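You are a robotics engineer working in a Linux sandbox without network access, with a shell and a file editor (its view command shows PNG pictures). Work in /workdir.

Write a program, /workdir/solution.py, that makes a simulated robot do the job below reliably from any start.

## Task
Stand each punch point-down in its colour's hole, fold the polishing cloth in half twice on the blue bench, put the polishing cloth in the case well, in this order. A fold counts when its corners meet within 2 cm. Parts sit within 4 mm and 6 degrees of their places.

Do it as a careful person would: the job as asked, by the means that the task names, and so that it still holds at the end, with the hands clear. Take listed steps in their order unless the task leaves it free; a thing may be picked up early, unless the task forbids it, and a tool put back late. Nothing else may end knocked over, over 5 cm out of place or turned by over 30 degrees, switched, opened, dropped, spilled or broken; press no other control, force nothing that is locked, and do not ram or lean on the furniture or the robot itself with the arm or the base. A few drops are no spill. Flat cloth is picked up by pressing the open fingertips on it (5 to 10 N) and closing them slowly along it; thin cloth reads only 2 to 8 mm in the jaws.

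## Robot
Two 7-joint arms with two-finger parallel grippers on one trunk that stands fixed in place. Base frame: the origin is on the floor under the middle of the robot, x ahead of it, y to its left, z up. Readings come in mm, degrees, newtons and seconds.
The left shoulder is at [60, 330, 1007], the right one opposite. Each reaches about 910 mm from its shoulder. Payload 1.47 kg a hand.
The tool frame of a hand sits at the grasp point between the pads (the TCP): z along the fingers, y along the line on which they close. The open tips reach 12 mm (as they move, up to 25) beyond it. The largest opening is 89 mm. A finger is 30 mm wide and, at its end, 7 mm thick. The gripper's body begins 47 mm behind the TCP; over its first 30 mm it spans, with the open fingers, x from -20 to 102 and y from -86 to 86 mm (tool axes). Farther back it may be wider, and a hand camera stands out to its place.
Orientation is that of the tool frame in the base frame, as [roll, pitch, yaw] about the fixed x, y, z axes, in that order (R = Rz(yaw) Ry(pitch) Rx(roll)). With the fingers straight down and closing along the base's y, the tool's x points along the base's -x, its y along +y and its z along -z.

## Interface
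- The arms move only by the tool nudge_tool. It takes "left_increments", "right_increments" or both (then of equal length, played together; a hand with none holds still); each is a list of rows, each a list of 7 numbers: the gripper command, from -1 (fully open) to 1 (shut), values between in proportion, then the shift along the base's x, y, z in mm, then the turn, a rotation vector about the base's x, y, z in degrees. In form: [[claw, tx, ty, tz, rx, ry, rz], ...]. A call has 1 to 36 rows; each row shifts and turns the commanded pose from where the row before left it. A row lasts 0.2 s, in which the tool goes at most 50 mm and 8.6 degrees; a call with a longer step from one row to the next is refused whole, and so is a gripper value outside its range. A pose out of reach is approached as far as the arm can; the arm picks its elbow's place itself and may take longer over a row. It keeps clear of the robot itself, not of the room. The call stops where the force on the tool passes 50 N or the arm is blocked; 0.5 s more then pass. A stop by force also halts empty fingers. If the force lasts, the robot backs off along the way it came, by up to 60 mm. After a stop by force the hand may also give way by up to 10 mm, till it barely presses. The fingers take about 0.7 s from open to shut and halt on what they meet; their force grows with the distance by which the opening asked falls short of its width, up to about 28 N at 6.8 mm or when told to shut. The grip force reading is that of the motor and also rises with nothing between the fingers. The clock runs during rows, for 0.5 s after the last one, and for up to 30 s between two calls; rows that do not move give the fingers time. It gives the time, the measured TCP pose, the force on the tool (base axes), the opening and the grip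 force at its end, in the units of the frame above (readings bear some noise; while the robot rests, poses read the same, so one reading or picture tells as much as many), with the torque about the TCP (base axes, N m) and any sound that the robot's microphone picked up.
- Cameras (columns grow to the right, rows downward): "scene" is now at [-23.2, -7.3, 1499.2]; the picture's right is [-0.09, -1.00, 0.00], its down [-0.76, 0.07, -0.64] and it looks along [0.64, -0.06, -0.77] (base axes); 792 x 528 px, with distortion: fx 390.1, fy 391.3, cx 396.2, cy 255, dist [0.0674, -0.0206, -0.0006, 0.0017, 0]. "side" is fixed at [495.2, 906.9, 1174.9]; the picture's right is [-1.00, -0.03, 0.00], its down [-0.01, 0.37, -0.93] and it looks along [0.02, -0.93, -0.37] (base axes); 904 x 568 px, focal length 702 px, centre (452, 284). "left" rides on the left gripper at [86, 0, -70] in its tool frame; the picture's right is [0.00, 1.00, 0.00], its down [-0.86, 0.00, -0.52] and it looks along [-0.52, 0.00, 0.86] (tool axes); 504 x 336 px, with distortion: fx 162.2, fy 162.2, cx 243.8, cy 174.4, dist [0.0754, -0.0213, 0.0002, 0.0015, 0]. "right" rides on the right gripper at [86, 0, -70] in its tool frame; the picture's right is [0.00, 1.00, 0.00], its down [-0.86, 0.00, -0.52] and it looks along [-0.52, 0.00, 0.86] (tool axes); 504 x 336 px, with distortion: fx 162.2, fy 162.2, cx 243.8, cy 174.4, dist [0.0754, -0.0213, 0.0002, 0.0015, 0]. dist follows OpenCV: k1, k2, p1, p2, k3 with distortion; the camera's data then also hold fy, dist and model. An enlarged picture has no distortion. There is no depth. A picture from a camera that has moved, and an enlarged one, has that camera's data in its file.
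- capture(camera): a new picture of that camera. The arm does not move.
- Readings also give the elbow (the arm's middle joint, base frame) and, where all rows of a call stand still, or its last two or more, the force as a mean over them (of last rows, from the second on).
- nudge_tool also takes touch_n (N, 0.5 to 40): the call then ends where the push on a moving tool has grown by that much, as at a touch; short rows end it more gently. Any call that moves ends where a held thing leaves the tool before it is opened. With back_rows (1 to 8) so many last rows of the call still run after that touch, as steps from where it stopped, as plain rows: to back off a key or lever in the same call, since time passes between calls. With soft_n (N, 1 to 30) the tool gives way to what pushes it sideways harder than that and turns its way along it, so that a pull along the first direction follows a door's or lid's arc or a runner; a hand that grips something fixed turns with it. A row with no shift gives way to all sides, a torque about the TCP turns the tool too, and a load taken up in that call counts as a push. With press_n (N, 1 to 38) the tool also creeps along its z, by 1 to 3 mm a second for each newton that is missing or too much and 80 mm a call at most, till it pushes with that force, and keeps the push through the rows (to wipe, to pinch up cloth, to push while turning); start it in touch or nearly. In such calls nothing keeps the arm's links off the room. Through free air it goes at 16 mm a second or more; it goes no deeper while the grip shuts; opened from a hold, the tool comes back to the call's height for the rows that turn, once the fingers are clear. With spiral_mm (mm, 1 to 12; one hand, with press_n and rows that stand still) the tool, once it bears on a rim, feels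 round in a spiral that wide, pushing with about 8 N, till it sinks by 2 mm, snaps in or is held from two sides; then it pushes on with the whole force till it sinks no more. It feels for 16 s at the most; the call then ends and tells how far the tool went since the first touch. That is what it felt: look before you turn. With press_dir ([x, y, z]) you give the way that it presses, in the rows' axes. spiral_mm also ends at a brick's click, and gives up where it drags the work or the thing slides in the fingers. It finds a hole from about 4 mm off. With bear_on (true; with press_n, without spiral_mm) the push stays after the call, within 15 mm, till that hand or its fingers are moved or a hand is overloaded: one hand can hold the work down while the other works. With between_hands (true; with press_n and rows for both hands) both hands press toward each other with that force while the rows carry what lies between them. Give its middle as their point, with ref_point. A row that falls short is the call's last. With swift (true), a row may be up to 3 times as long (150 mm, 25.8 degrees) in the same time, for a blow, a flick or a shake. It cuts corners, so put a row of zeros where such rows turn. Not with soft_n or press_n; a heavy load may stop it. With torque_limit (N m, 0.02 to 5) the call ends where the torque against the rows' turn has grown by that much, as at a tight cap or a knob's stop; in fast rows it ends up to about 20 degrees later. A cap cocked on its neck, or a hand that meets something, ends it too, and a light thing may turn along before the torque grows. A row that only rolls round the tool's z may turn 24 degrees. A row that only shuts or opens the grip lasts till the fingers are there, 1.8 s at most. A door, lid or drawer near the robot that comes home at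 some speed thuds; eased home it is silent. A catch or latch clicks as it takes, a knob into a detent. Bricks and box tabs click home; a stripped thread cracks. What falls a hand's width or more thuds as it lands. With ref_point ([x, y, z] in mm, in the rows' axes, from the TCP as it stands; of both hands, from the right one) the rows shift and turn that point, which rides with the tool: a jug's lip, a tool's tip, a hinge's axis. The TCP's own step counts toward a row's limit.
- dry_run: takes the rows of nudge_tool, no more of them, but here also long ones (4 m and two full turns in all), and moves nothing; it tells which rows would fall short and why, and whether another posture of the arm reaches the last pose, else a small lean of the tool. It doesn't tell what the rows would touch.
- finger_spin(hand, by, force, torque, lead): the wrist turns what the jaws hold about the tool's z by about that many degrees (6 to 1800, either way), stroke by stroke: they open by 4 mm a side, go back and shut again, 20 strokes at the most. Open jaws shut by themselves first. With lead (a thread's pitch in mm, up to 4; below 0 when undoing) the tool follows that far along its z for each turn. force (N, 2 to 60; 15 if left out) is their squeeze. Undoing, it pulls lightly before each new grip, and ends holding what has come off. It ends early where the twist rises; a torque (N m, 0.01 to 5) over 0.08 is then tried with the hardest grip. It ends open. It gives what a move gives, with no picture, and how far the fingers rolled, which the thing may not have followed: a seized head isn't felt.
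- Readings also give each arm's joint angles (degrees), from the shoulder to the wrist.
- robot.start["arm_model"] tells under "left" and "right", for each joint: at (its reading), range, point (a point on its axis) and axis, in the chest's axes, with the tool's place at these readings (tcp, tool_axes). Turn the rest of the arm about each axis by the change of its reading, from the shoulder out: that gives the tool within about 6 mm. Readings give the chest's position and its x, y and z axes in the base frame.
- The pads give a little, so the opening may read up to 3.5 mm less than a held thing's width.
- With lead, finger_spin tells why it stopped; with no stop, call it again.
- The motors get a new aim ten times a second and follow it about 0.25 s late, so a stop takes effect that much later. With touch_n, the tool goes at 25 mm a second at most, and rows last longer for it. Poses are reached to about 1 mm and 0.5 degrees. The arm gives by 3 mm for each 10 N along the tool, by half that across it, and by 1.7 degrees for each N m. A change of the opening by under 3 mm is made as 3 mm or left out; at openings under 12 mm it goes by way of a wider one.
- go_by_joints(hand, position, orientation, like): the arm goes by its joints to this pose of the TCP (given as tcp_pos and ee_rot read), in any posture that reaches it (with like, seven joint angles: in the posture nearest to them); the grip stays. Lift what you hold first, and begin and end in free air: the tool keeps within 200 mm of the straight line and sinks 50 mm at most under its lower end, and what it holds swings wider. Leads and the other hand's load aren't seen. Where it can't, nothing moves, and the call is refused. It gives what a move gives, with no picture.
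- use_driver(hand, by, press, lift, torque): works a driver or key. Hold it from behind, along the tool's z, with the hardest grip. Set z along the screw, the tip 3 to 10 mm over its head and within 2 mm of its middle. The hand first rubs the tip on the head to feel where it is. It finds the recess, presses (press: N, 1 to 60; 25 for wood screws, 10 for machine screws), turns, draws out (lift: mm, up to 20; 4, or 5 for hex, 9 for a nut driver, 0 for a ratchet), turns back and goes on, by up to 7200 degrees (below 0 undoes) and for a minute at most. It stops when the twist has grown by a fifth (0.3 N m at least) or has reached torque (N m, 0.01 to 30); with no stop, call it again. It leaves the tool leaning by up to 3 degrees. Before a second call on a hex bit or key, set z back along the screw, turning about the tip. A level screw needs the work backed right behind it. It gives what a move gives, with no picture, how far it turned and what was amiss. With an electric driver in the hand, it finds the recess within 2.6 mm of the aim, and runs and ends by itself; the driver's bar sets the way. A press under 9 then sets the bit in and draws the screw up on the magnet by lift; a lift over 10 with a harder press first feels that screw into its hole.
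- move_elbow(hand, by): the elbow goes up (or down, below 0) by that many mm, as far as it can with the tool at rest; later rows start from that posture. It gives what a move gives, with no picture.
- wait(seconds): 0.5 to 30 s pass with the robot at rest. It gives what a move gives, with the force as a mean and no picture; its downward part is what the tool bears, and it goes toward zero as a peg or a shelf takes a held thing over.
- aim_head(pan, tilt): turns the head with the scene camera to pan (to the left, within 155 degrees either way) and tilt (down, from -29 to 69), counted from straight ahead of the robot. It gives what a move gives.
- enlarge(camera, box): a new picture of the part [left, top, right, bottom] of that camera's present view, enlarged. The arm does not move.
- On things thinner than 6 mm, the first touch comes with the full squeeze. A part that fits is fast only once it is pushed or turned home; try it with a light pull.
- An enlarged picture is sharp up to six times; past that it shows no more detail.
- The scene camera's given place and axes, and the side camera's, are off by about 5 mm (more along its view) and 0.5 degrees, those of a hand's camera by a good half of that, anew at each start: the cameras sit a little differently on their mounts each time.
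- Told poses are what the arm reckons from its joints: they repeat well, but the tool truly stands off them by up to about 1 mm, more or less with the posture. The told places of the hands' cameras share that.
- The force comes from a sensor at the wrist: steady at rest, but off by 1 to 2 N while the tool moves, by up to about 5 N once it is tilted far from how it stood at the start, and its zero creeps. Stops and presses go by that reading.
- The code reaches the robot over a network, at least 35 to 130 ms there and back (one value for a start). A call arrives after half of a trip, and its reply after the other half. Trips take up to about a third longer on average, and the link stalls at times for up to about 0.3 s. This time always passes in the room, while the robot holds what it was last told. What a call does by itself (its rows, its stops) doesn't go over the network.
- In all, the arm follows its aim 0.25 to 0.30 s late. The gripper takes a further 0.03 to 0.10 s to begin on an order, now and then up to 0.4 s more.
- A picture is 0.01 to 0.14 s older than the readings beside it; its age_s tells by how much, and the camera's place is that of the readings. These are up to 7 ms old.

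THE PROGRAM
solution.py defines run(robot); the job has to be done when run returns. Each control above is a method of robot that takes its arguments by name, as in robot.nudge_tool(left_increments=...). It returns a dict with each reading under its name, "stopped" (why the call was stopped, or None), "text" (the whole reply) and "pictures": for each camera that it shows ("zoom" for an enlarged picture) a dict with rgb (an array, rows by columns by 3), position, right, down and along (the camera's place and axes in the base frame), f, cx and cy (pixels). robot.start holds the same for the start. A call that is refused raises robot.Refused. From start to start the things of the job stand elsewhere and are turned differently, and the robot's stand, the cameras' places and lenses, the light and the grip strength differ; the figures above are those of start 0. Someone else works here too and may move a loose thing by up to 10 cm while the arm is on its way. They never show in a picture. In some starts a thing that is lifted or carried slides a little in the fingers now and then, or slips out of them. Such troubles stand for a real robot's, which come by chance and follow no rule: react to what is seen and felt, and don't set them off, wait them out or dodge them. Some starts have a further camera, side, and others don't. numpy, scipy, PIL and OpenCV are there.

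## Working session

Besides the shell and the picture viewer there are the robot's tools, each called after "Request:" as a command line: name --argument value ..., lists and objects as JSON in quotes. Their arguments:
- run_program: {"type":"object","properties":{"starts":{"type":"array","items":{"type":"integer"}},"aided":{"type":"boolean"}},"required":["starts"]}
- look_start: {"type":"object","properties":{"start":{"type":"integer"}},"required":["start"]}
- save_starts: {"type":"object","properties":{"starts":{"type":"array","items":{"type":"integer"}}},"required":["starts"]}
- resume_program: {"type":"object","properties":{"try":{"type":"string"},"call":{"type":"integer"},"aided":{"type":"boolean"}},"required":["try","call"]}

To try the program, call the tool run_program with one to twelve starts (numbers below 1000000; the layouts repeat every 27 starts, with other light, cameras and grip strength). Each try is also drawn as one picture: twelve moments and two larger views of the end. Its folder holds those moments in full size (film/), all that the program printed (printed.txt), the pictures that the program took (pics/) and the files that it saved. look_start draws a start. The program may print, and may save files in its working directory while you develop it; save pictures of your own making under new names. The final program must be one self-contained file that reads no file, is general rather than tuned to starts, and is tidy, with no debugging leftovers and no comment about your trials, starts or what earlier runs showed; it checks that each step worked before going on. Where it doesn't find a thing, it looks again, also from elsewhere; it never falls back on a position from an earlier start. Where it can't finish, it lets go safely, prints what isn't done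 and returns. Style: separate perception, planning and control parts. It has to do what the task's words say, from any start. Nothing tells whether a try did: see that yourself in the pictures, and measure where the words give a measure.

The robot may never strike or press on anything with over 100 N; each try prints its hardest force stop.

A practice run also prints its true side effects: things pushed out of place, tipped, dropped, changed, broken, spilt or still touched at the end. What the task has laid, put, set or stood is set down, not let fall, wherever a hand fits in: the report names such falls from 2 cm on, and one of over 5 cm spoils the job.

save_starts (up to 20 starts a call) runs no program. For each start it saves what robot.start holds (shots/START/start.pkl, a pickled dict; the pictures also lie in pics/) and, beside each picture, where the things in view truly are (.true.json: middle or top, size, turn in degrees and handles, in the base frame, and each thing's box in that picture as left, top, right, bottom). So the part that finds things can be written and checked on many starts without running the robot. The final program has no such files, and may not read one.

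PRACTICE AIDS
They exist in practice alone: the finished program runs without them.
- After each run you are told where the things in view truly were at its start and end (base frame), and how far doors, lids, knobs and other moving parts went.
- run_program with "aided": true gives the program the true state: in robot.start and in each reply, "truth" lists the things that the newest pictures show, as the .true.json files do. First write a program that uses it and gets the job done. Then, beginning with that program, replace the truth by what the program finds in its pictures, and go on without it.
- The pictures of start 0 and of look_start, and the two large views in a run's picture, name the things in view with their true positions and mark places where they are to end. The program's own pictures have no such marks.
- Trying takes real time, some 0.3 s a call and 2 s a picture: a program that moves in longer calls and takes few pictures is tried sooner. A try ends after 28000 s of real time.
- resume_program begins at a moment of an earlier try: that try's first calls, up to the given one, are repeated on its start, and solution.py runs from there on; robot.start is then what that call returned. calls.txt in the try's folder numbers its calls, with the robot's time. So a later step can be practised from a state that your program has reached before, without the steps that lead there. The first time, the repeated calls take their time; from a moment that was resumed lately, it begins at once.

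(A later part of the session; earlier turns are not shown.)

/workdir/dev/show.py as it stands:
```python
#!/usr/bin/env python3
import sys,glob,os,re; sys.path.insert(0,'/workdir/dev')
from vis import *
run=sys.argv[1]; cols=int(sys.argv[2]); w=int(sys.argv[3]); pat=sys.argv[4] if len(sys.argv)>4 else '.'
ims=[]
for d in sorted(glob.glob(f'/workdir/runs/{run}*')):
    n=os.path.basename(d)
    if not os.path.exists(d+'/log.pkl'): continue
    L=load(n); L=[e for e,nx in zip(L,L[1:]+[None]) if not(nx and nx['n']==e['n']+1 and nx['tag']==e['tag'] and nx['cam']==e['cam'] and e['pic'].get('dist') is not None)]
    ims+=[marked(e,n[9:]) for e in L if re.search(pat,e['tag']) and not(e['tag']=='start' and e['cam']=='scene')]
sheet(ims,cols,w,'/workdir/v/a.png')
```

View /workdir/start0/pics/000_scene.png

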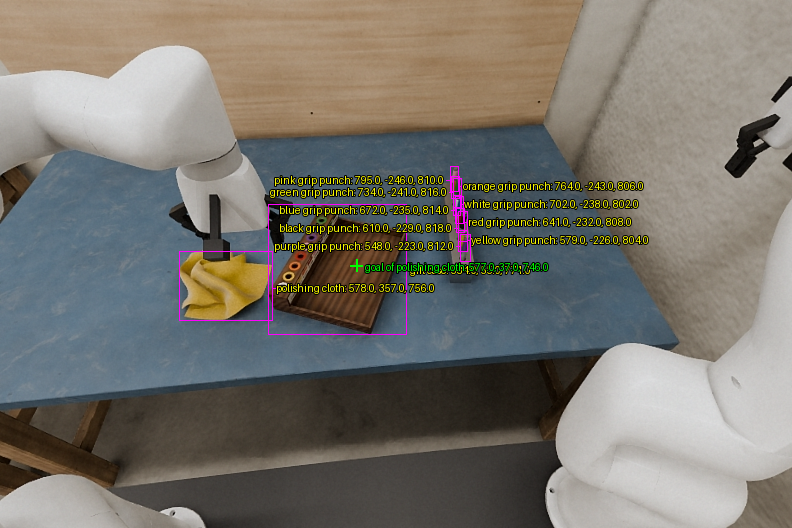

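```bash
cd /workdir && cat dev/c5.py; echo ------; cat dev/f2.py; echo -----; for s in 11 0 8; do echo == $s; cat runs/027_start$s/printed.txt | cut -c1-170 | head -60; done
```

```text
DN=[0,0,-1]
def extreme(pic,c,d,off=28):
    O=outline(pic,c,300); q=O[np.argmax(O@unit(d))]; a,arc=inward(pic,q,25); return q,q+unit(a)*off,a,arc
def pinpose(h,p,z): return pose(h,p,z,azim(h,p) if h=='right' else 20,free=True)
def slide(b,ways,press=6,step=30):
    """ways: hand -> list of xy; hands already pressing"""
    z={h:b.pos(h)[2]+TIP*b.rot(h)[2,2]-Z for h in ways}
    W_={h:[pinpose(h,p,z[h]) for p in ways[h]] for h in ways}
    n=[max(len(b.rows(h,W_[h][:i+1],step))-len(b.rows(h,W_[h][:i],step)) for h in ways) for i in range(len(next(iter(ways.values()))))]
    b.play({h:b.rows(h,W_[h],n=n) for h in ways},press_n=press,press_dir=DN)
def pin(b,P,press=6):
    for h in P: b.grip[h]=1
    way={h:[pinpose(h,P[h],z+8*np.sin(np.radians(tilt_of(pinpose(h,P[h],0)[1])))) for z in(70,7,1)] for h in P}
    if len(P)==2: b.both(way['left'],way['right'],step=48)
    else: b.path(h,way[h],step=48)
    b.nudge(**{h+'_increments':[[1,0,0,0,0,0,0]]*3 for h in P},press_n=press,press_dir=DN)
def wiper(b,T,pr,pl,tag):
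    xe,yc=layout(T); yR=yc+60
    b.grip={'left':1,'right':1}
    b.both([pinpose('left',pl,150)],[pinpose('right',pr-unit(50)*60,220)],step=48)
    pin(b,{'left':pl,'right':pr}); d=np.linalg.norm(pl-pr); f0=ang(pl-pr); q=np.array([xe+30,yR]); F0=np.array(b.last['right_contact_force'])
    fs=np.linspace(f0,90,6)[1:]; Rs=[pr+(q-pr)*s for s in np.linspace(0,1,6)[1:]]
    slide(b,{'right':Rs,'left':[r+unit(f)*d for r,f in zip(Rs,fs)]}); F0=np.array(b.last['right_contact_force']); out=[]
    while d<262:
        d+=8; slide(b,{'left':[q+[0,d]]}); F=np.array(b.last['right_contact_force'])-F0; out.append((round(d),round(F[1],1),b.last['left_contact_force'][1]))
        if F[1]>1.5: d-=4; break
    print('wiper',round(f0),out); peek(b,tag+'_hang',[xe+60,yR+120],180)
    X=max(x for x in range(100,300,10) if tilt_of(pinpose('right',[xe+x,yR],0)[1])<=27); XL=min(X+100,310); fe=90-np.degrees(np.arcsin((XL-X)/d))
    Rs=[q+[(X-30)*s,0] for s in(.33,.66,1)]; fs=[90+(fe-90)*s for s in(.33,.66,1)]
    slide(b,{'right':Rs,'left':[r+unit(f)*d for r,f in zip(Rs,fs)]}); b.show('left'); b.show('right')
    b.grip['left']=-1 if 0 else 1
    return away(b,[xe+X-130,yR+150],tag,240)
def away(b,c,tag,r=220):
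    l,r_=b.pos('left'),b.pos('right'); two=r_[1]>0
    WL=[(l+[0,0,70],None),([c[0]-10,c[1],Z+320],down(0,20))]; WR=[(r_+[0,-10,90],None),([420,-40,Z+300],down(40))]
    if two:
        n=[2,max(len(b.rows('left',WL,48)),len(b.rows('right',WR,48)))-1]; rows={'left':b.rows('left',WL,n=n),'right':b.rows('right',WR,n=n)}
    else: rows={'left':b.rows('left',WL,48)}
    for r2 in rows['left'][2:]: r2[0]=-1
    b.grip['left']=-1; b.play(rows)
    p=b.zoom_on('left',ring(c,r,Z),tag); t=cloth_truth(b)
    print(tag,b.last['time_s'],'(%d)'%(time.time()-b.t0),[[round(x) for x in k] for k in t['own_corners']],t['lies_open'],t['top_z']); report(t); b.save(); return p,t
def flatten(b,T):
    c=T['polishing cloth']; xe,yc=layout(T)
    pic,t=top(b,c['centre'],'start',150); K=np.array(t['own_corners'])
    a,_=inward(pic,K[2]); p=K[2,:2]+unit(a)*28; g=np.array([xe+430,yc+190])
    pin(b,{'left':p}); slide(b,{'left':[p+[80,15],g]}); pic,t=away(b,[xe+290,yc+220],'drag1'); iR=3
    for n in range(4):
        K=np.array(t['own_corners']); f=ang((K[(iR-1)%4]-K[iR])[:2]); q,pr,a,arc=extreme(pic,t['centre'],f-135)
        if n==0 or tilt_of(pinpose('right',pr,0)[1])>25:
            pin(b,{'left':pr}); slide(b,{'left':[np.array([xe+50,yc+70])]}); pic,t=away(b,[xe+190,yc+200],'station%d'%n)
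            K=np.array(t['own_corners']); f=ang((K[(iR-1)%4]-K[iR])[:2]); q,pr,a,arc=extreme(pic,t['centre'],f-135)
        q2,pl,a2,arc2=extreme(pic,t['centre'],f-45); print('pair',q.round(),arc,q2.round(),arc2)
        if pr[0]<xe+12: pr=pr+unit(f)*(xe+12-pr[0])
        pic,t=wiper(b,T,pr,pl,'wipe%d'%n); iR=(iR+1)%4; K=np.array(t['own_corners'])
        if min(np.linalg.norm(K[i]-K[i-1]) for i in range(4))>283: return pic,t
def tent(b,T,pic,t,w=60):
    xe,yc=layout(T); K=np.array(t['own_corners'])[:,:2]
    M=[(K[i]+K[(i+1)%4])/2 for i in range(4)]; i=int(np.argmin([m[1] for m in M])); mr,ml=M[i],M[(i+2)%4]; f=ang(ml-mr); u=unit(f); v=-perp(u)
    pr,pl=mr+u*21,ml-u*21; span=np.linalg.norm(pl-pr)-2
    b.both([pose('left',pl,150,f)],[pose('right',pr-u*40,200,f)],step=48)
    if not pinch2(b,{'left':pl,'right':pr},{'left':f,'right':f},w,n=11): b.save(); return None
    pair.free=True
    pair(b,[(pr+v*10,f,span,60),(pr+v*15,f,span,150)],30); peek(b,'tent',(pr+pl)/2)
    q=pr+v*(xe+45-pr[0])/v[0]
    pair(b,[(q,f,span,145),(q+v*5,f,span,125),(q+v*80,f,span,55),(q+v*130,f,span,16),(q+v*145,f,span,10)],25); peek(b,'tlaid',(pr+pl)/2); pair.free=False
    open_both(b,50)
    return away(b,q+u*span/2+v*100,'fold1',190)+(v,)
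def second(b,T,pic,t,v,pitch):
    O=outline(pic,t['centre']); K=np.array(t['own_corners'])[:,:2]; (cx,cy),(a,c),th=cv2.minAreaRect(O.astype(np.float32))
    f=near(th if a>c else th+90,90); u=unit(f); v=-perp(u); far=O[O@v>(O@v).max()-25]; m0=u*((far@u).max()+(far@u).min())/2; m0=m0+v*np.max(O[np.abs((O-m0)@u)<20]@v); yaw=f-90; m=m0-v*13
    if not pinch2(b,{'left':m},{'left':yaw},60,n=11): b.save(); return None
    def P(xy,z,pt,roll=0):
        R=down(yaw,pt,roll); return np.array([xy[0],xy[1],Z+z])-TIP*R[:,2],R
    peek(b,'spinch',m); m=m-v*50
    b.path('left',[P(m,100,pitch*.5),P(m,215,pitch),P(m-u*60,215,pitch)],step=30); peek(b,'shang',m); b.cap('left','shang'); m=m-u*60
    b.path('left',[P(m+u*s,z,pitch,-r) for s,z,r in((10,180,0),(110,85,10),(175,30,20),(195,20,20))],step=25); peek(b,'slaid',m+u*100)
    b.hold('left',50)
    return away(b,m+u*110,'fold2',150)
------
def trial(S):
    rig,b,H=setup(S); xe=b.edge; lane=max(b.case.left_end+250,480)
    o=see(S,b,None,'start'); used=None
    for n in range(3):
        ks=[k for k in o.corners if used is None or length(k.point-used)>90]
        k=min(ks,key=lambda k:k.doubt); p=k.point+26*unit(k.inward); by=(180-k.inward+100)%360-100
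        by=wrap(180-k.inward) if abs(wrap(180-k.inward))<130 else (180-k.inward)%360
        q=np.array([xe+14,lane]); yaw=azimuth(LEFT,q)-by/2; note('pin',p,k.inward,by)
        H.press({LEFT:leaning(LEFT,p,0,yaw)},6)
        H.slide({LEFT:[leaning(LEFT,p+(q-p)*s,0,yaw+by*s) for s in(.25,.5,.75,1)]},6); S.show(LEFT); truth_cloth(S,'edge',rig)
        H.slide({LEFT:[leaning(LEFT,q+[0,y],0,yaw+by) for y in(110,-40,0)]},6); truth_cloth(S,'hang',rig)
        H.slide({LEFT:[leaning(LEFT,q+[x,0],0,yaw+by) for x in(100,200,300,370)]},6); H.lift([LEFT]); used=q+[396,0]
        o=see(S,b,q+[190,0],'hung%d'%n)
-----
== 11
#12 23 mount left [-0.5, 1.4, 5.3, 0.1, -0.4, 0.1]
#19 31 cloth [425.6, 309.6] | open 0.42 top 50 d [89, 244, 253]  
#19 31 flat? 0.405 [202.2, 217.1, 155.1, 130.4]
#25 40 cloth [330.2, 483.0] | open 0.45 top 40 d [96, 241, 286]  
#25 40 corner [443.8, 465.7] 186.4 3.6
#32 59 cloth [431.7, 478.5] | open 0.50 top 18 d [117, 290, 412]  
#32 59 flat? 0.467 [25.0, 397.7, 202.5, 292.5]
#38 71 cloth [339.4, 486.8] | open 0.48 top 25 d [125, 269, 386]  
#38 71 corner [439.7, 490.8] 177.7 9.3
#45 90 cloth [443.7, 483.1] | open 0.98 top 10 d [286, 397, 422]  
#45 90 flat? 0.953 [289.0, 281.3, 285.5, 289.7]
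#51 99 cloth [407.7, 358.0] | open 0.96 top 14 d [282, 400, 418]  
#51 99 flat? 0.952 [285.7, 278.8, 291.2, 290.8]
#57 118  hold (2.8, 15.4) (2.8, 17.2)
#63 134 cloth [357.0, 353.9] | open 0.51 top 29 d [2, 22, 295, 295, 297, 297]  
#63 134 folded? [-0.1, 4.9] 0.946
#69 145 cloth [402.5, 619.8] | open 0.50 top 19 d [3, 22, 290, 290, 292, 292]  
STOPPED 72 151.9 stopped in row 1 (left hand): the held thing left the tool; the commanded pose is now the measured one
STOPPED 76 156.8 stopped in row 1 (left hand): the held thing left the tool; the commanded pose is now the measured one
#79 162 cloth [408.2, 626.2] | open 0.52 top 18 d [2, 25, 290, 291, 294, 295]  
#85 170 cloth [353.0, 619.8] | open 0.51 top 18 d [2, 25, 288, 289, 290, 291]  
#87 177  hold (13.6, 18.0)
#92 188 cloth [411.7, 618.3] | open 0.31 top 41 d [2, 92, 94, 94, 157, 158]  
#97 197 cloth [414.7, 623.0] | open 0.31 top 41 d [2, 93, 94, 95, 157, 158]  
#97 197 folded? [17.5, 39.0] 0.811
#97 197 flat? 0.287 [143.8, 140.6, 149.2, 179.6]
#103 207 cloth [322.8, 483.5] | open 0.31 top 37 d [2, 95, 97, 97, 156, 157]  
#103 207 corner [437.4, 482.9] 180.9 5.2
#110 225 cloth [489.3, 488.3] | open 0.52 top 7 d [4, 5, 291, 292, 294, 294]  
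#110 225 flat? 0.488 [144.2, 294.1, 145.0, 290.6]
#116 240 cloth [378.9, 482.2] | open 0.51 top 7 d [4, 4, 292, 293, 294, 295]  
#116 240 corner [542.2, 491.8] 202.3 3.5
STOPPED 120 250.4 stopped in row 1 (left hand): the arm was blocked (arm near the robot's body); the commanded pose is now the measured one
sim 272.5 real 759 calls 135
Traceback (most recent call last):
  File "solution.py", line 1398, in run
    try: trial(S)
         ~~~~~^^^
  File "solution.py", line 1417, in trial
    ClothJob(rig,b).do()
    ~~~~~~~~~~~~~~~~~~^^
  File "solution.py", line 1271, in do
    self.spread()
    ~~~~~~~~~~~^^
  File "solution.py", line 1292, in spread
    self.hang(choose_corner(bench.cloth, hung))
    ~~~~~~~~~^^^^^^^^^^^^^^^^^^^^^^^^^^^^^^^^^^
  File "solution.py", line 1306, in hang
    bench.locate_cloth([bench.edge + 215, lane])
    ~~~~~~~~~~~~~~~~~~^^^^^^^^^^^^^^^^^^^^^^^^^^
  File "solution.py", line 1075, in locate_cloth
    self.cloth = seen or self.search(LEFT, lambda picture: find_cloth(picture, [620, 300], 560, self.case),
                         ~~~~~~~~~~~^^^^^^^^^^^^^^^^^^^^^^^^^^^^^^^^^^^^^^^^^^^^^^^^^^^^^^^^^^^^^^^^^^^^^^^
  File "solution.py", line 1006, in search
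== 0
#12 23 mount left [-0.8, 0.3, 0.8, -0.1, 0.0, 0.1]
#19 32 cloth [567.2, 342.7] | open 0.36 top 51 d [74, 197, 218]  
#19 32 flat? 0.350 [196.2, 169.0, 138.3, 140.6]
#25 42 cloth [414.2, 491.3] | open 0.33 top 43 d [58, 190, 192]  
#25 42 corner [516.1, 485.7] 190.4 6.0
#32 61 cloth [545.6, 482.2] | open 0.63 top 17 d [143, 292, 414]  
#32 61 flat? 0.601 [285.5, 140.3, 269.4, 287.7]
#38 73 cloth [421.7, 488.9] | open 0.63 top 17 d [141, 290, 408]  
#38 73 corner [556.1, 506.4] 182.6 4.9
#45 91 cloth [542.8, 491.8] | open 0.97 top 9 d [286, 393, 421]  
#45 91 flat? 0.946 [287.5, 281.6, 283.3, 283.8]
#51 101 cloth [492.5, 479.9] | open 0.96 top 8 d [277, 394, 400]  
#51 101 flat? 0.924 [279.2, 281.6, 286.9, 245.3]
#57 113 cloth [494.8, 498.2] | open 0.83 top 27 d [239, 374, 386]  
#57 113 corner [648.7, 597.9] 211.7 2.9
#64 131 cloth [542.0, 490.9] | open 0.63 top 16 d [150, 295, 412]  
#64 131 flat? 0.598 [287.7, 288.4, 259.1, 150.6]
#70 143 cloth [436.2, 500.6] | open 0.62 top 22 d [148, 291, 404]  
#70 143 corner [559.9, 447.7] 161.5 5.0
#77 162 cloth [543.7, 488.8] | open 0.99 top 9 d [285, 395, 421]  
#77 162 flat? 0.956 [289.8, 282.6, 283.0, 287.6]
#83 172 cloth [493.7, 479.5] | open 0.97 top 8 d [278, 396, 402]  
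#83 172 flat? 0.935 [280.9, 283.9, 288.9, 248.0]
#89 184 cloth [497.5, 496.9] | open 0.83 top 23 d [242, 374, 388]  
#89 184 corner [656.5, 590.9] 214.0 5.5
#96 202 cloth [545.7, 500.9] | open 0.65 top 16 d [139, 292, 409]  
#96 202 flat? 0.618 [286.6, 288.1, 277.4, 139.9]
#102 214 cloth [444.9, 506.0] | open 0.63 top 20 d [139, 285, 395]  
#102 214 corner [566.4, 445.9] 160.2 6.8
#109 233 cloth [543.2, 490.0] | open 0.98 top 7 d [285, 393, 421]  
#109 233 flat? 0.953 [288.0, 282.5, 283.4, 287.6]
#115 243 cloth [494.0, 479.1] | open 0.97 top 6 d [279, 394, 402]  
#115 243 flat? 0.933 [281.2, 284.5, 286.6, 247.6]
#121 252 cloth [487.9, 487.6] | open 0.95 top 13 d [270, 391, 397]  
#121 252 corner [687.0, 511.9] 187.4 5.7
#128 271 cloth [532.8, 490.9] | open 0.98 top 9 d [284, 394, 421]  
#128 271 flat? 0.954 [288.0, 283.0, 285.1, 287.5]
#134 281 cloth [493.0, 480.4] | open 0.97 top 8 d [279, 395, 401]  
#134 281 flat? 0.930 [282.4, 282.9, 285.2, 248.6]
#140 289 cloth [487.3, 488.1] | open 0.94 top 15 d [267, 387, 397]  
#140 289 corner [686.6, 509.7] 187.3 4.9
#147 308 cloth [532.9, 489.6] | open 0.98 top 12 d [282, 392, 421]  
sim 308.2 real 835 calls 147
Traceback (most recent call last):
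  File "solution.py", line 1398, in run
    try: trial(S)
         ~~~~~^^^
  File "solution.py", line 1417, in trial
    ClothJob(rig,b).do()
    ~~~~~~~~~~~~~~~~~~^^
  File "solution.py", line 1271, in do
    self.spread()
    ~~~~~~~~~~~^^
  File "solution.py", line 1294, in spread
    raise Failed("the cloth does not lie flat")
<run_path>.Failed: the cloth does not lie flat
== 8
#12 26 mount left [3.2, -0.2, 2.2, -0.0, -0.1, -0.1]
#19 35 cloth [674.4, 234.6] | open 0.35 top 58 d [97, 178, 201]  
#19 35 flat? 0.334 [163.0, 173.5, 92.6, 177.2]
#25 46 cloth [531.7, 468.5] | open 0.40 top 51 d [64, 189, 191]  
#25 46 corner [630.7, 445.1] 185.7 8.7
#32 66 cloth [642.0, 484.7] | open 0.60 top 17 d [187, 294, 412]  
#32 66 flat? 0.564 [43.9, 288.7, 183.6, 377.5]
#38 81 cloth [628.6, 480.1] | open 0.59 top 17 d [185, 290, 407]  
#38 81 corner [821.9, 493.0] 181.4 5.4
#45 101 cloth [647.8, 491.7] | open 0.64 top 16 d [146, 293, 411]  
#45 101 flat? 0.604 [287.5, 288.2, 268.0, 143.3]
#51 113 cloth [517.2, 482.6] | open 0.63 top 17 d [146, 291, 403]  
#51 113 corner [667.4, 500.0] 181.5 1.8
#58 132 cloth [647.0, 475.9] | open 0.98 top 7 d [287, 393, 424]  
#58 132 flat? 0.957 [287.0, 289.8, 284.7, 282.9]
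#64 142 cloth [595.5, 318.1] | open 0.96 top 7 d [275, 396, 397]  
#64 142 flat? 0.930 [288.0, 283.7, 293.4, 222.2]
#70 152 cloth [579.5, 473.4] | open 0.94 top 5 d [259, 372, 397]  
#70 152 corner [780.0, 469.6] 179.7 5.3
STOPPED 74 167.2 stopped in row 15 (left hand): the force on the tool passed its limit at 50 N (the readings are from after the stop); the commanded pose is now the me
#77 171 cloth [507.0, 479.6] | open 0.57 top 6 d [279, 303, 392]  
#77 171 flat? 0.490 [283.6, 284.5, 378.7, 17.7]
#83 183 cloth [551.5, 427.2] | open 0.76 top 23 d [195, 341, 354]  
#83 183 corner [725.8, 376.7] 161.8 11.6
#90 203 cloth [649.5, 484.3] | open 0.67 top 17 d [176, 294, 411]  
#90 203 flat? 0.637 [289.4, 288.9, 241.9, 173.0]
#96 215 cloth [528.0, 481.1] | open 0.68 top 16 d [172, 292, 407]  
#96 215 corner [679.5, 493.9] 184.4 1.3
#103 234 cloth [506.6, 476.8] | open 0.59 top 9 d [275, 300, 401]  
#103 234 flat? 0.514 [283.6, 33.9, 375.4, 284.1]
#109 246 cloth [577.4, 533.5] | open 0.81 top 24 d [212, 362, 367]  
#109 246 corner [759.6, 566.9] 188.7 13.2
#116 265 cloth [646.7, 475.2] | open 0.58 top 19 d [155, 292, 408]  
#116 265 flat? 0.545 [41.2, 291.8, 220.4, 383.8]
#122 277 cloth [515.1, 481.0] | open 0.59 top 31 d [154, 283, 397]  
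#122 277 corner [637.3, 451.5] 167.0 2.0
#129 296 cloth [646.5, 480.3] | open 0.98 top 10 d [287, 393, 423]  
sim 296.5 real 855 calls 129
Traceback (most recent call last):
  File "solution.py", line 1398, in run
    try: trial(S)
         ~~~~~^^^
  File "solution.py", line 1417, in trial
    ClothJob(rig,b).do()
    ~~~~~~~~~~~~~~~~~~^^
  File "solution.py", line 1271, in do
    self.spread()
    ~~~~~~~~~~~^^
  File "solution.py", line 1294, in spread
    raise Failed("the cloth does not lie flat")
<run_path>.Failed: the cloth does not lie flat
```

```bash
cd /workdir && python dev/show.py 027 8 1900 'spread|hang|do' ; ls runs | tail -30; cat dev/vis.py
```

```text
011_start25
011_start7
012_start16
012_start26
012_start7
013_start7
014_start7
015_start16
015_start26
015_start7
016_start16
017_start16
018_start16
019_start16
020_start16
021_start16
022_start0
022_start20
022_start5
023_start11
023_start47
023_start5
024_start16
025_start16
026_start11
026_start7
026_start8
027_start0
027_start11
027_start8
import sys,pickle,numpy as np,cv2
sys.path.insert(0,'/workdir/dev')
from base import project
def load(run): return pickle.load(open(f'/workdir/runs/{run}/log.pkl','rb'))
def cloth_of(e):
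    t=[t for t in (e['truth'] or []) if t['name']=='polishing cloth']; return t[0] if t else None
def marked(e,label=''):
    im=np.ascontiguousarray(e['pic']['rgb']).copy(); t=cloth_of(e)
    if t and 'own_corners' in t:
        for i,(u,v) in enumerate(project(e['pic'],np.array(t['own_corners']))):
            if abs(u)<5000 and abs(v)<5000:
                cv2.circle(im,(int(u),int(v)),4,(255,0,0),1); cv2.putText(im,str(i),(int(u)+5,int(v)),0,0.5,(255,0,0),1)
        label+=' %.2f'%t['lies_open']
    cv2.putText(im,label+' '+e['tag'],(3,14),0,0.5,(255,255,255),1); return im
def sheet(ims,cols,w,out):
    ims=[cv2.resize(i,(w,int(i.shape[0]*w/i.shape[1])),interpolation=cv2.INTER_AREA) for i in ims]
    h=max(i.shape[0] for i in ims); W=np.zeros((h*((len(ims)+cols-1)//cols),w*cols,3),np.uint8)
    for k,i in enumerate(ims): W[h*(k//cols):h*(k//cols)+i.shape[0],w*(k%cols):w*(k%cols+1)]=i
    cv2.imwrite(out,W[:,:,::-1])
```

```bash
cd /workdir && python dev/show.py 027_start8 6 330 'spread|hang|do' ; python -c "
from PIL import Image; print(Image.open('/workdir/v/a.png').size)"
```

```text
(1980, 651)
```

View /workdir/v/a.png

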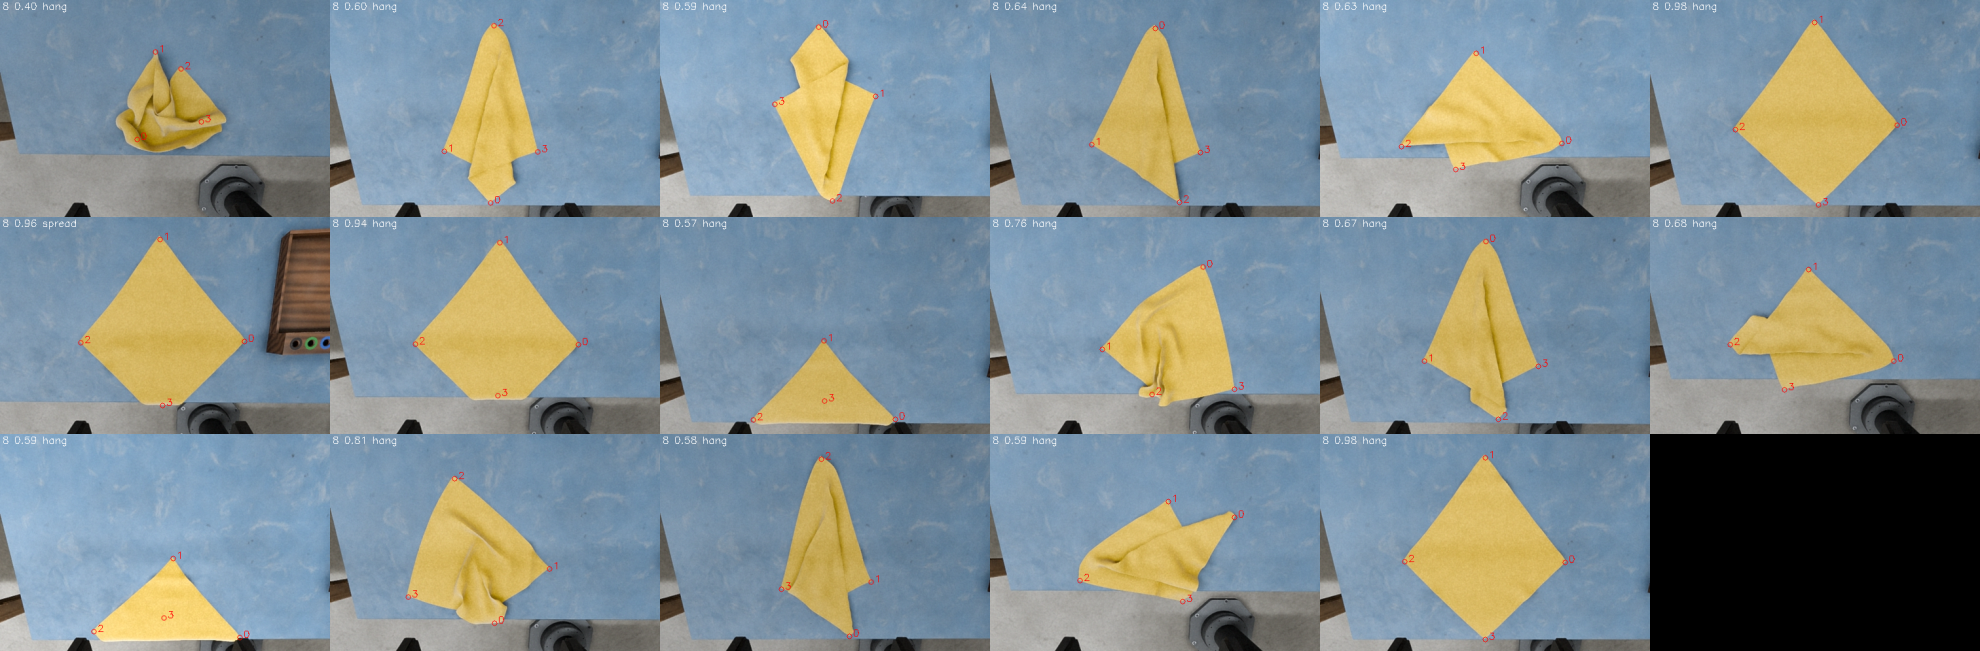

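```bash
cd /workdir && ls runs | head -30 | tr '\n' ' '; echo; cat dev/c2.py | cut -c1-220; echo -----; cat dev/c3.py | cut -c1-220; echo ----; cat dev/c4.py | cut -c1-220
```

```text
003_start5 004_start5 005_start1 005_start4 005_start9 006_start0 006_start10 006_start16 006_start2 006_start20 006_start26 006_start7 006_start8 007_start16 007_start26 007_start7 008_start2 008_start25 008_start7 009_start25 010_start16 010_start2 010_start7 011_start16 011_start25 011_start7 012_start16 012_start26 012_start7 013_start7 
TIP=25.0
def pose(h,xy,z,yaw,free=False,lim=615):
    """fingertip at xy, z above bench; lean about closing axis (or radially if free) till in reach"""
    t3=np.array([xy[0],xy[1],Z+z]); a=azim(h,xy)
    ax=np.array([np.sin(np.radians(a)),-np.cos(np.radians(a)),0]); sg=1 if abs(wrap(yaw-a))<90 else -1
    for t in range(0,60):
        R=Rot.from_rotvec(ax*t,degrees=True).as_matrix()@down(yaw) if free else down(yaw,sg*t)
        p=t3-TIP*R[:,2]
        if wrist_dist(h,p,R)<lim: break
    return p,R
def tilt_of(R): return np.degrees(np.arccos(-R[2,2]))
def pinch2(b,P,yaws,w=50,press=7,n=7):
    way={h:[] for h in P}
    for h in P:
        t=tilt_of(pose(h,P[h],0,yaws[h])[1]); z0=1+12*np.sin(np.radians(t))
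        way[h]=[pose(h,P[h],z,yaws[h]) for z in(70,z0+6,z0)]; b.grip[h]=gcmd(w)
    if len(P)==2: b.both(way['left'],way['right'],step=48)
    else: b.path(h,way[h],step=48)
    rows=[[gcmd(w),0,0,0,0,0,0]]*2+pinch_rows(w,n)
    for h in P: b.grip[h]=1
    b.nudge(**{h+'_increments':rows for h in P},press_n=press)
    for h in P: b.show(h,'pinched tilt %d'%tilt_of(b.rot(h)))
    return all(b.last[h+'_gripper_width']>1 for h in P)
def pair(b,pts,step=40):
    """pts: (right xy, phi, span, height)"""
    Ls=[pose('left',np.array(p)+unit(f)*s,z,f) for p,f,s,z in pts]; Rs=[pose('right',p,z,f,free=z>120) for p,f,s,z in pts]
    b.both(Ls,Rs,step=step); b.show('left'); b.show('right')
def peek(b,tag,c,r=230):
    b.zoom_on('scene',np.r_[ring(c,r,Z),ring(c,r*.6,Z+250)],tag); t=cloth_truth(b); print(tag,t and t['own_corners'])
def report(t):
    K=np.array(t['own_corners']); print('  d01 %.0f d12 %.0f d23 %.0f d30 %.0f d02 %.0f d13 %.0f'%tuple(np.linalg.norm(K[i]-K[j]) for i,j in((0,1),(1,2),(2,3),(3,0),(0,2),(1,3))))
def away(b,c,tag,r=220):
    l,r_=b.pos('left'),b.pos('right'); b.grip={'left':-1,'right':b.grip['right']} if 0 else b.grip
    b.both([(l+[0,0,70],None),([c[0]-20,c[1],Z+330],down(0,20))],[(r_+[0,-10,90],None),([400,-60,Z+330],down(50))],step=48)
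    p=b.zoom_on('left',ring(c,r,Z),tag); t=cloth_truth(b)
    print(tag,b.last['time_s'],'(%d)'%(time.time()-b.t0),t['own_corners'],t['lies_open'],t['top_z']); report(t); b.save(); return p,t
def layout(T):
    c=T['gift case']; xe=T['blue bench']['top'][0]-405
    yc=max((np.array(c['centre'])+Rz(c['yaw'])@[sx*148,sy*116,0])[1] for sx in(-1,1) for sy in(-1,1)); return xe,yc
def spread(b,T,pic,t,iR=2,iL=1):
    xe,yc=layout(T); K=np.array(t['own_corners']); A,B=K[iR],K[iL]
    aA,_=inward(pic,A); aB,_=inward(pic,B); phi0=ang((B-A)[:2]); print('hem',phi0,np.linalg.norm(B-A),aA,aB)
    pr=A[:2]+unit(aA-45)*23+unit(aA+45)*39; yr=aA-45; pl=B[:2]+unit(aB+45)*23+unit(aB-45)*39; yl=wrap(aB+45-180)
    b.both([pose('left',pl,150,yl)],[pose('right',[400,0],250,yr)],step=48)
    if not pinch2(b,{'left':pl,'right':pr},{'left':yl,'right':yr}): b.save(); return None
    span=238; s0=min(span,np.linalg.norm(pl-pr)); f0=ang(pl-pr); yR=yc+55
    pair(b,[(pr,f0,s0,130),(pr,f0,span,285)]); peek(b,'hang0',(pr+pl)/2)
    pair(b,[([xe+5,yR],90,span,285),([xe+5,yR],90,span,255)]); peek(b,'hang1',[xe+100,yR+120])
    pair(b,[([xe+150,yR],90,span,125),([xe+255,yR],90,span,35),([xe+275,yR],90,span,20)],30); peek(b,'laid',[xe+150,yR+120])
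    open_both(b,60)
    return away(b,[xe+170,yR+120],'flat')
def tent(b,T,pic,t,w=50):
    xe,yc=layout(T); K=np.array(t['own_corners'])[:,:2]
    M=[(K[i]+K[(i+1)%4])/2 for i in range(4)]; i=int(np.argmin([m[1] for m in M])); mr,ml=M[i],M[(i+2)%4]; f=ang(ml-mr); u=unit(f); v=-perp(u)
    pr,pl=mr+u*23,ml-u*23; span=np.linalg.norm(pl-pr)
    b.both([pose('left',pl,150,f)],[pose('right',pr-u*40,200,f)],step=48)
    if not pinch2(b,{'left':pl,'right':pr},{'left':f,'right':f},w): b.save(); return None
    peek(b,'tpinch',(pr+pl)/2)
    pair(b,[(pr,f,span,80),(pr,f,span,155)],30); peek(b,'tent',(pr+pl)/2)
    pair(b,[(pr-v*75,f,span,150),(pr-v*70,f,span,130),(pr+v*10,f,span,55),(pr+v*65,f,span,14),(pr+v*80,f,span,10)],25); peek(b,'tlaid',(pr+pl)/2)
    open_both(b,50)
    return away(b,(pr+pl)/2+v*25,'fold1',190)
def second(b,T,pic,t,w=50,press=8):
    O=outline(pic,t['centre']); (cx,cy),(a,c),th=cv2.minAreaRect(O.astype(np.float32)); print('strip',cx,cy,a,c,th)
    f=near(th if a>c else th+90,90); u=unit(f); K=np.array(t['own_corners'])[:,:2]; m=np.array([cx,cy]); m=m+u*((K.mean(0)-m)@u); yaw=f-90
    if not pinch2(b,{'left':m},{'left':yaw},w,press): b.save(); return None
    peek(b,'spinch',m)
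    b.path('left',[pose('left',m,80,yaw),pose('left',m,160,yaw)],step=30); peek(b,'shang',m); b.cap('left','shang')
    b.path('left',[pose('left',m+u*s,z,yaw) for s,z in((-40,150),(-35,130),(45,55),(100,16),(115,12))],step=25); peek(b,'slaid',m); b.cap('left','slaid')
    b.hold('left',50)
    pic,t=top(b,m+u*55,'fold2',140,260); report(t); return pic,t
-----
def pose(h,xy,z,yaw,free=False,lim=None):
    lim=lim or (612 if z<120 else 595)
    t3=np.array([xy[0],xy[1],Z+z]); a=azim(h,xy)
    ax=np.array([np.sin(np.radians(a)),-np.cos(np.radians(a)),0]); sg=1 if abs(wrap(yaw-a))<90 else -1
    for t in range(0,60):
        R=Rot.from_rotvec(ax*t,degrees=True).as_matrix()@down(yaw) if free else down(yaw,sg*t)
        p=t3-TIP*R[:,2]
        if wrist_dist(h,p,R)<lim: break
    return p,R
def pinch2(b,P,yaws,w=50,press=6,n=7):
    way={h:[] for h in P}
    for h in P:
        t=tilt_of(pose(h,P[h],0,yaws[h])[1]); z0=-1+10*np.sin(np.radians(t))
        way[h]=[pose(h,P[h],z,yaws[h]) for z in(60,z0+6,z0)]; b.grip[h]=gcmd(w)
    if len(P)==2: b.both(way['left'],way['right'],step=48)
    else: b.path(h,way[h],step=48)
    b.nudge(**{h+'_increments':[[gcmd(w),0,0,0,0,0,0]]*3 for h in P},press_n=press)
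    for h in P: b.show(h,'pressed')
    ws=np.linspace(w,11,10); ext=lambda w: np.sqrt(55**2-(w/2-9)**2)
    rows=[[gcmd(c),0,0,max(ext(c)-ext(a),0.06),0,0,0] for a,c in zip(ws,ws[1:])]
    b.nudge(**{h+'_increments':rows for h in P},press_n=press)
    for h in P: b.show(h,'gathered'); b.grip[h]=1
    b.nudge(**{h+'_increments':[[1,0,0,0,0,0,0]] for h in P})
    for h in P: b.show(h,'pinched tilt %d'%tilt_of(b.rot(h)))
    for h in P:
        if b.last[h+'_finger_force']<15:
            b.nudge(**{h+'_increments':[[1,0,0,2,0,0,0],[gcmd(b.last[h+'_gripper_width']+5),0,0,0,0,0,0],[1,0,0,0,0,0,0]]}); b.show(h,'regrip')
    return all(b.last[h+'_gripper_width']>1 for h in P)
def press_drag(b,p,goals,yaw,dyaw=0,press=5,h='left'):
    b.path(h,[pose(h,p,z,yaw) for z in(60,7,1)],w=0,step=48)
    b.hold(h,0,3,press_n=press); b.show(h,'on'); z=b.pos(h)[2]-Z-TIP
    rows=b.rows(h,[pose(h,g,z,yaw+dyaw*(i+1)/len(goals)) for i,g in enumerate(goals)],step=30)
    b.nudge(**{h+'_increments':rows},press_n=press); b.show(h,'dragged')
def pair(b,pts,step=40):
    Ls=[pose('left',np.array(p)+unit(f)*s,z,f) for p,f,s,z in pts]; Rs=[pose('right',p,z,f,free=fr) for (p,f,s,z),fr in zip(pts,[pair.free or q[3]>120 for q in pts])]
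    b.both(Ls,Rs,step=step); b.show('left'); b.show('right')
pair.free=False
def expose(b,T):
    c=T['polishing cloth']; xe,yc=layout(T)
    pic,t=top(b,c['centre'],'start',150)
    O=outline(pic,c['centre']); mid=O.mean(0); d=unit(55)
    q=O[np.argmax((O-mid)@d-0.6*np.abs((O-mid)@[-d[1],d[0]]))]; p=q-d*25
    pinch2(b,{'left':p},{'left':55},60); g=np.array([xe+320,yc+460.])
    drag(b,p,g,55,55,60)
    pic,t=top(b,(mid+g-p),'drag1',200); K=np.array(t['own_corners'])
    a,arc=inward(pic,K[2]); p=K[2,:2]+unit(a)*28; yaw=near(a,azim('left',p))
    press_drag(b,p,[[xe+60,yc+90]],yaw,wrap(45-a)*.6)
    return top(b,[xe+190,yc+240],'drag2',220)
def spread(b,T,pic,t,iR=2,iL=1):
    xe,yc=layout(T); K=np.array(t['own_corners']); A,B=K[iR],K[iL]
    aA,_=inward(pic,A); aB,_=inward(pic,B); phi0=ang((B-A)[:2]); print('hem',phi0,np.linalg.norm(B-A),aA,aB)
    pr=A[:2]+unit(aA-45)*23+unit(aA+45)*39; yr=aA-45; pl=B[:2]+unit(aB+45)*23+unit(aB-45)*39; yl=wrap(aB+45-180)
    b.both([pose('left',pl,150,yl)],[pose('right',[400,0],250,yr)],step=48)
    if not pinch2(b,{'left':pl,'right':pr},{'left':yl,'right':yr}): b.save(); return None
    span=236; s0=min(span,np.linalg.norm(pl-pr)); f0=ang(pl-pr); yR=yc+75; pair.free=False
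    pair(b,[(pr,f0,s0,130),(pr,f0,span,270),([xe-35,yR],90,span,270)])
    for i in range(5):
        b.nudge(left_increments=[[1,0,5,0,0,0,0]]); F=np.array(b.last['right_contact_force'])-b.last['left_contact_force']; span+=5; print('stretch',span,np.linalg.norm(b.pos('left')-b.pos('right')),F)
        if F[1]>2.5: break
    span-=3
    peek(b,'hang1',[xe+100,yR+120]); pair.free=True
    X=max(x for x in range(100,280,10) if tilt_of(pose('right',[xe+x,yR],20,90,True)[1])<=23); print('X',X)
    pair(b,[([xe-35,yR],90,span,90),([xe+10,yR],90,span,35)],45); peek(b,'comb',[xe+100,yR+120])
    pair(b,[([xe+X-30,yR],90,span,28),([xe+X,yR],90,span,16)],30); peek(b,'laid',[xe+150,yR+120]); pair.free=False
    open_both(b,60)
    return away(b,[xe+X-130,yR+120],'flat')
def tent(b,T,pic,t,iR=2,iL=1,w=44):
    xe,yc=layout(T); K3=np.array(t['own_corners']); K=K3[:,:2]; jR,jL=(iR+1)%4,(iL-1)%4
    f=ang(K[iL]-K[iR]); u=unit(f); v=-perp(u); Lh=np.linalg.norm(K[iL]-K[iR])
    mid=lambda i,j:(K[i]+K[j])/2 if K3[j,2]>738 else K[i]+unit(ang(K[j]-K[i]))*Lh/2
    mr,ml=mid(iR,jR),mid(iL,jL); f=ang(ml-mr); u=unit(f); v=-perp(u)
    pr,pl=mr+u*23,ml-u*23; span=np.linalg.norm(pl-pr)
    b.both([pose('left',pl,150,f)],[pose('right',pr-u*40,200,f)],step=48)
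    if not pinch2(b,{'left':pl,'right':pr},{'left':f,'right':f},w): b.save(); return None
    peek(b,'tpinch',(pr+pl)/2); pair.free=True
    pair(b,[(pr+v*20,f,span,60),(pr+v*30,f,span,155)],30); peek(b,'tent',(pr+pl)/2)
    q=pr+v*(xe+35-pr[0])/v[0]
    pair(b,[(q,f,span,150),(q+v*5,f,span,130),(q+v*85,f,span,55),(q+v*140,f,span,14),(q+v*155,f,span,10)],25); peek(b,'tlaid',(pr+pl)/2); pair.free=False
    open_both(b,50)
    return away(b,q+u*span/2+v*100,'fold1',190)
----
ext=lambda w: np.sqrt(55**2-(w/2-9)**2)
def pinch2(b,P,yaws,w=50,press=6,n=9):
    way={h:[] for h in P}
    for h in P:
        t=tilt_of(pose(h,P[h],0,yaws[h])[1]); z0=-1+10*np.sin(np.radians(t))
        way[h]=[pose(h,P[h],z,yaws[h]) for z in(60,z0+6,z0)]; b.grip[h]=gcmd(w)
    if len(P)==2: b.both(way['left'],way['right'],step=48)
    else: b.path(h,way[h],step=48)
    ws=np.linspace(w,9,n+1)
    def rows(h):
        u=unit(yaws[h])*.4
        return [[gcmd(w),0,0,0,0,0,0]]*3+[[gcmd(c),*(u*(-1)**i),max(ext(c)-ext(a),0),0,0,0] for i,(a,c) in enumerate(zip(ws,ws[1:]))]
    b.nudge(**{h+'_increments':rows(h) for h in P},press_n=press)
    for h in P: b.show(h,'gathered'); b.grip[h]=1
    b.nudge(**{h+'_increments':[[gcmd(9),0,0,2.5,0,0,0],[1,0,0,.5,0,0,0],[1,0,0,.5,0,0,0]] for h in P})
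    for h in P: b.show(h,'pinched tilt %d'%tilt_of(b.rot(h)))
    for h in P:
        if b.last[h+'_finger_force']<15:
            b.nudge(**{h+'_increments':[[gcmd(b.last[h+'_gripper_width']+5),0,0,0,0,0,0],[1,0,0,0,0,0,0]]}); b.show(h,'regrip')
    return all(b.last[h+'_gripper_width']>1 for h in P)
def pair(b,pts,step=40,du=(0,0)):
    Ls=[pose('left',np.array(p)+unit(f)*s,z,f+du[0]) for p,f,s,z in pts]; Rs=[pose('right',p,z,f+du[1],free=pair.free or z>120) for p,f,s,z in pts]
    b.both(Ls,Rs,step=step)
pair.free=False
def spread(b,T,pic,t,iR=2,iL=1,V=1):
    xe,yc=layout(T); K=np.array(t['own_corners']); A,B=K[iR],K[iL]
    aA,_=inward(pic,A); aB,_=inward(pic,B); phi0=ang((B-A)[:2]); print('hem',phi0,np.linalg.norm(B-A),aA,aB)
    if V==3: pr=A[:2]+unit(aA-45)*23+unit(aA+45)*39; yr=aA-45; pl=B[:2]+unit(aB+45)*23+unit(aB-45)*39; yl=wrap(aB+45-180); span=240; du=(0,0)
    else: pr=A[:2]+unit(aA)*40; yr=aA; pl=B[:2]+unit(aB)*40; yl=wrap(aB-180); span=205; du=(-35,25)
    b.both([pose('left',pl,150,yl)],[pose('right',[400,0],250,yr)],step=48)
    if not pinch2(b,{'left':pl,'right':pr},{'left':yl,'right':yr},50 if V==3 else 44): b.save(); return None
    s0=min(span,np.linalg.norm(pl-pr)); f0=ang(pl-pr); yR=yc+75; pair.free=False
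    pair(b,[(pr,f0,s0,130),(pr,f0,span,275),([xe-35,yR],90,span,275)],du=du)
    for i in range(6):
        b.nudge(left_increments=[[1,0,6,0,0,0,0]]); F=np.array(b.last['right_contact_force'])-b.last['left_contact_force']; span+=6; print('stretch',span,F.round(1))
        if F[1]>2: break
    span-=4
    peek(b,'hang1',[xe+100,yR+120]); pair.free=V==1
    X=max(x for x in range(100,280,10) if tilt_of(pose('right',[xe+x,yR],20,90,V==1)[1])<=27); print('X',X)
    pair(b,[([xe-35,yR],90,span,90),([xe+10,yR],90,span,40),([xe+X,yR],90,span,40)],40,du); peek(b,'laid',[xe+150,yR+120])
    pair(b,[([xe+X-12,yR],90,span,18),([xe+X-26,yR],90,span,6 if V==1 else 3)],12,du); peek(b,'back',[xe+150,yR+120]); pair.free=False
    if V==3:
        rows=[[1,0,0,0,0,0,0]]*4+[[gcmd(w),4,0,0,0,0,0] for w in np.linspace(10,54,6)]
        b.nudge(left_increments=rows,right_increments=rows,press_n=4); b.grip={h:gcmd(54) for h in SH}; b.show('left'); b.show('right')
    else: open_both(b,60)
    return away(b,[xe+X-130,yR+120],'flat')
```

```bash
cd /workdir && cat /tmp/p.py; cat dev/lib.py; cat dev/ch.py; cat dev/f1.py
```

```text
exec(open('/workdir/dev/lib.py').read())
import time
for s in range(27):
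    T=things(s); c=true_case(T); xe=T['blue bench']['top'][0]-423; t0=time.time()
    b=plan_fold_site(c,xe); t1=time.time()-t0
    if b:
        w=tent_ways(b.centre,b.angle,259,xe)[RIGHT]
        txt='site %s %d pitch %.0f %.0f room %.0f'%((b.centre-[xe,c.left_end]).round(),b.angle,lean_of(w[0].R),max(lean_of(q.R) for q in w),room(RIGHT,w,60,case_points(c)))
    else: txt='NONE'
    print(s,xe,txt,'%.1fs'%t1) #'| lay',L[1],round(wrap(L[2])),'skew %.0f free %.0f lean %.0f'%(L[4],L[5],lean_of(L[3][-1].R)),'cost %.0f'%L[0])
import glob,json,pickle
_src=''.join(open(f).read() for f in sorted(glob.glob('/workdir/src/*.py')))
exec(compile(_src,'SRC','exec'))
def things(s):
    T={}
    for f in glob.glob(f'/workdir/shots/{s}/pics/*.true.json')+glob.glob(f'/workdir/shots/{(s+27)%54}/pics/*.true.json'):
        for t in json.load(open(f))['things']: T[t['name']]=t
    return T
def true_case(T):
    c=T['gift case']; return Case(np.array(c['centre'][:2])+94*unit(c['yaw']+90),c['yaw'])
def true_punches(T): return {c:np.array(T[c+' grip punch']['centre'][:2]) for c in COLOURS if c+' grip punch' in T}
def truth_cloth(S,tag,rig=None,h=LEFT):
    if rig is not None:
        S.tag=tag; c=np.array(S.truth['polishing cloth']['centre'],float) if 'polishing cloth' in S.truth else np.array([550,350,740.])
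        h=tip_of(rig.pose(h)); rig.look('scene',np.r_[circle(c,170,BENCH_Z),circle(h,120,h[2])]); S.tag=''
    t=S.truth.get('polishing cloth')
    if not t: return
    K=np.array(t['own_corners']); d=lambda i,j:round(length(K[i]-K[j]))
    print('#%d %.0f'%(S.n,S.last['time_s']),tag,' '.join('%d,%d,%d'%(k[0],k[1],k[2]-740) for k in K),'open',t['lies_open'],'top',t['top_z']-740,'d',[d(0,1),d(1,2),d(2,3),d(3,0),d(0,2),d(1,3)])
def setup(S,calib=True):
    rig=Rig(S); b=Bench(rig); rig.rest(RIGHT,PARK[RIGHT]); b.locate_case(LEFT)
    if calib: b.calibrate(LEFT)
    b.locate_edge(); T=S.truth
    if 'gift case' in T: note('case err',b.case.middle-true_case(T).middle,'edge',b.edge,T['blue bench']['top'][0]-b.edge)
    return rig,b,Handling(rig)
def see(S,b,c,tag,r=250):
    S.tag=tag; o=b.locate_cloth(c,r); S.tag=''; truth_cloth(S,tag); K=np.array(S.truth['polishing cloth']['own_corners'])[:,:2] if 'polishing cloth' in S.truth else np.zeros((1,2))
    print('    area %.3f'%(o.area/CLOTH_SIDE**2),'box',o.box().size.round(),'corners',' '.join('%d@%.0f:%.0f'%(np.argmin(np.linalg.norm(K-k.point,axis=1)),np.linalg.norm(K-k.point,axis=1).min(),k.doubt) for k in o.corners))
    return o
def trial(S):
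    rig=Rig(S); H=Handling(rig); xe=400.
    o,pic=see(S,rig,np.array([540,320.]),'fold1'); print('edge',find_bench_edge(pic,[400,320],100))
    b=o.box(0); note('box',*b); u,v=unit(b.angle),unit(b.angle+90)
    for k in(-90,90):
        H.press({LEFT:pitched(LEFT,b.centre+u*(b.size[0]/2-12)+v*k,0,b.angle)},20,80); H.lift([LEFT],40)
    o,pic=see(S,rig,b.centre,'ironed'); b=o.box(0); note('box',*b)
    goal=np.array([xe-32+b.size[1]/2,600])
    H.shove(b.centre,goal,b.angle,90-b.angle)
    o,pic=see(S,rig,goal,'lane'); b=o.box(0); note('box',*b); print('edge',find_bench_edge(pic,[400,600],100))
    u=unit(b.angle); near=b.centre-u*b.size[0]/2; far=b.centre+u*b.size[0]/2
    g=near+u*(xe-10-near[0]); depth=length(g-near)
    H.grip_edge(LEFT,g,b.angle); S.show(LEFT,'grip'); truth_cloth(S,'grip',rig=rig)
    P=lambda s,z,lean: leaning(LEFT,g,0,0) and tip_pose(g+u*s,z,edgewise(LEFT,b.angle,lean))
    rig.go(LEFT,P(5,40,35),P(40,100,15),P(100,125,0),step=25); truth_cloth(S,'up',rig=rig)
    rig.go(LEFT,P(170,100,-8),P(225,50,-10),step=25); truth_cloth(S,'over',rig=rig); S.show(LEFT)
    S.tag='overh'; rig.look(LEFT,circle(far,110,BENCH_Z+20))
    K=np.array(S.truth['polishing cloth']['own_corners']); end=(K[K[:,2]<748][:,:2].mean(0)-g)@u; print('end',end,depth)
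    rig.go(LEFT,P(end-depth-2,14,-10),step=20); truth_cloth(S,'down',rig=rig); S.show(LEFT)
    rig.jaws([LEFT],20,40,60); H.lift([LEFT],70)
    o,pic=see(S,rig,far-u*70,'fold2',150); note('box',*o.box(0))
```

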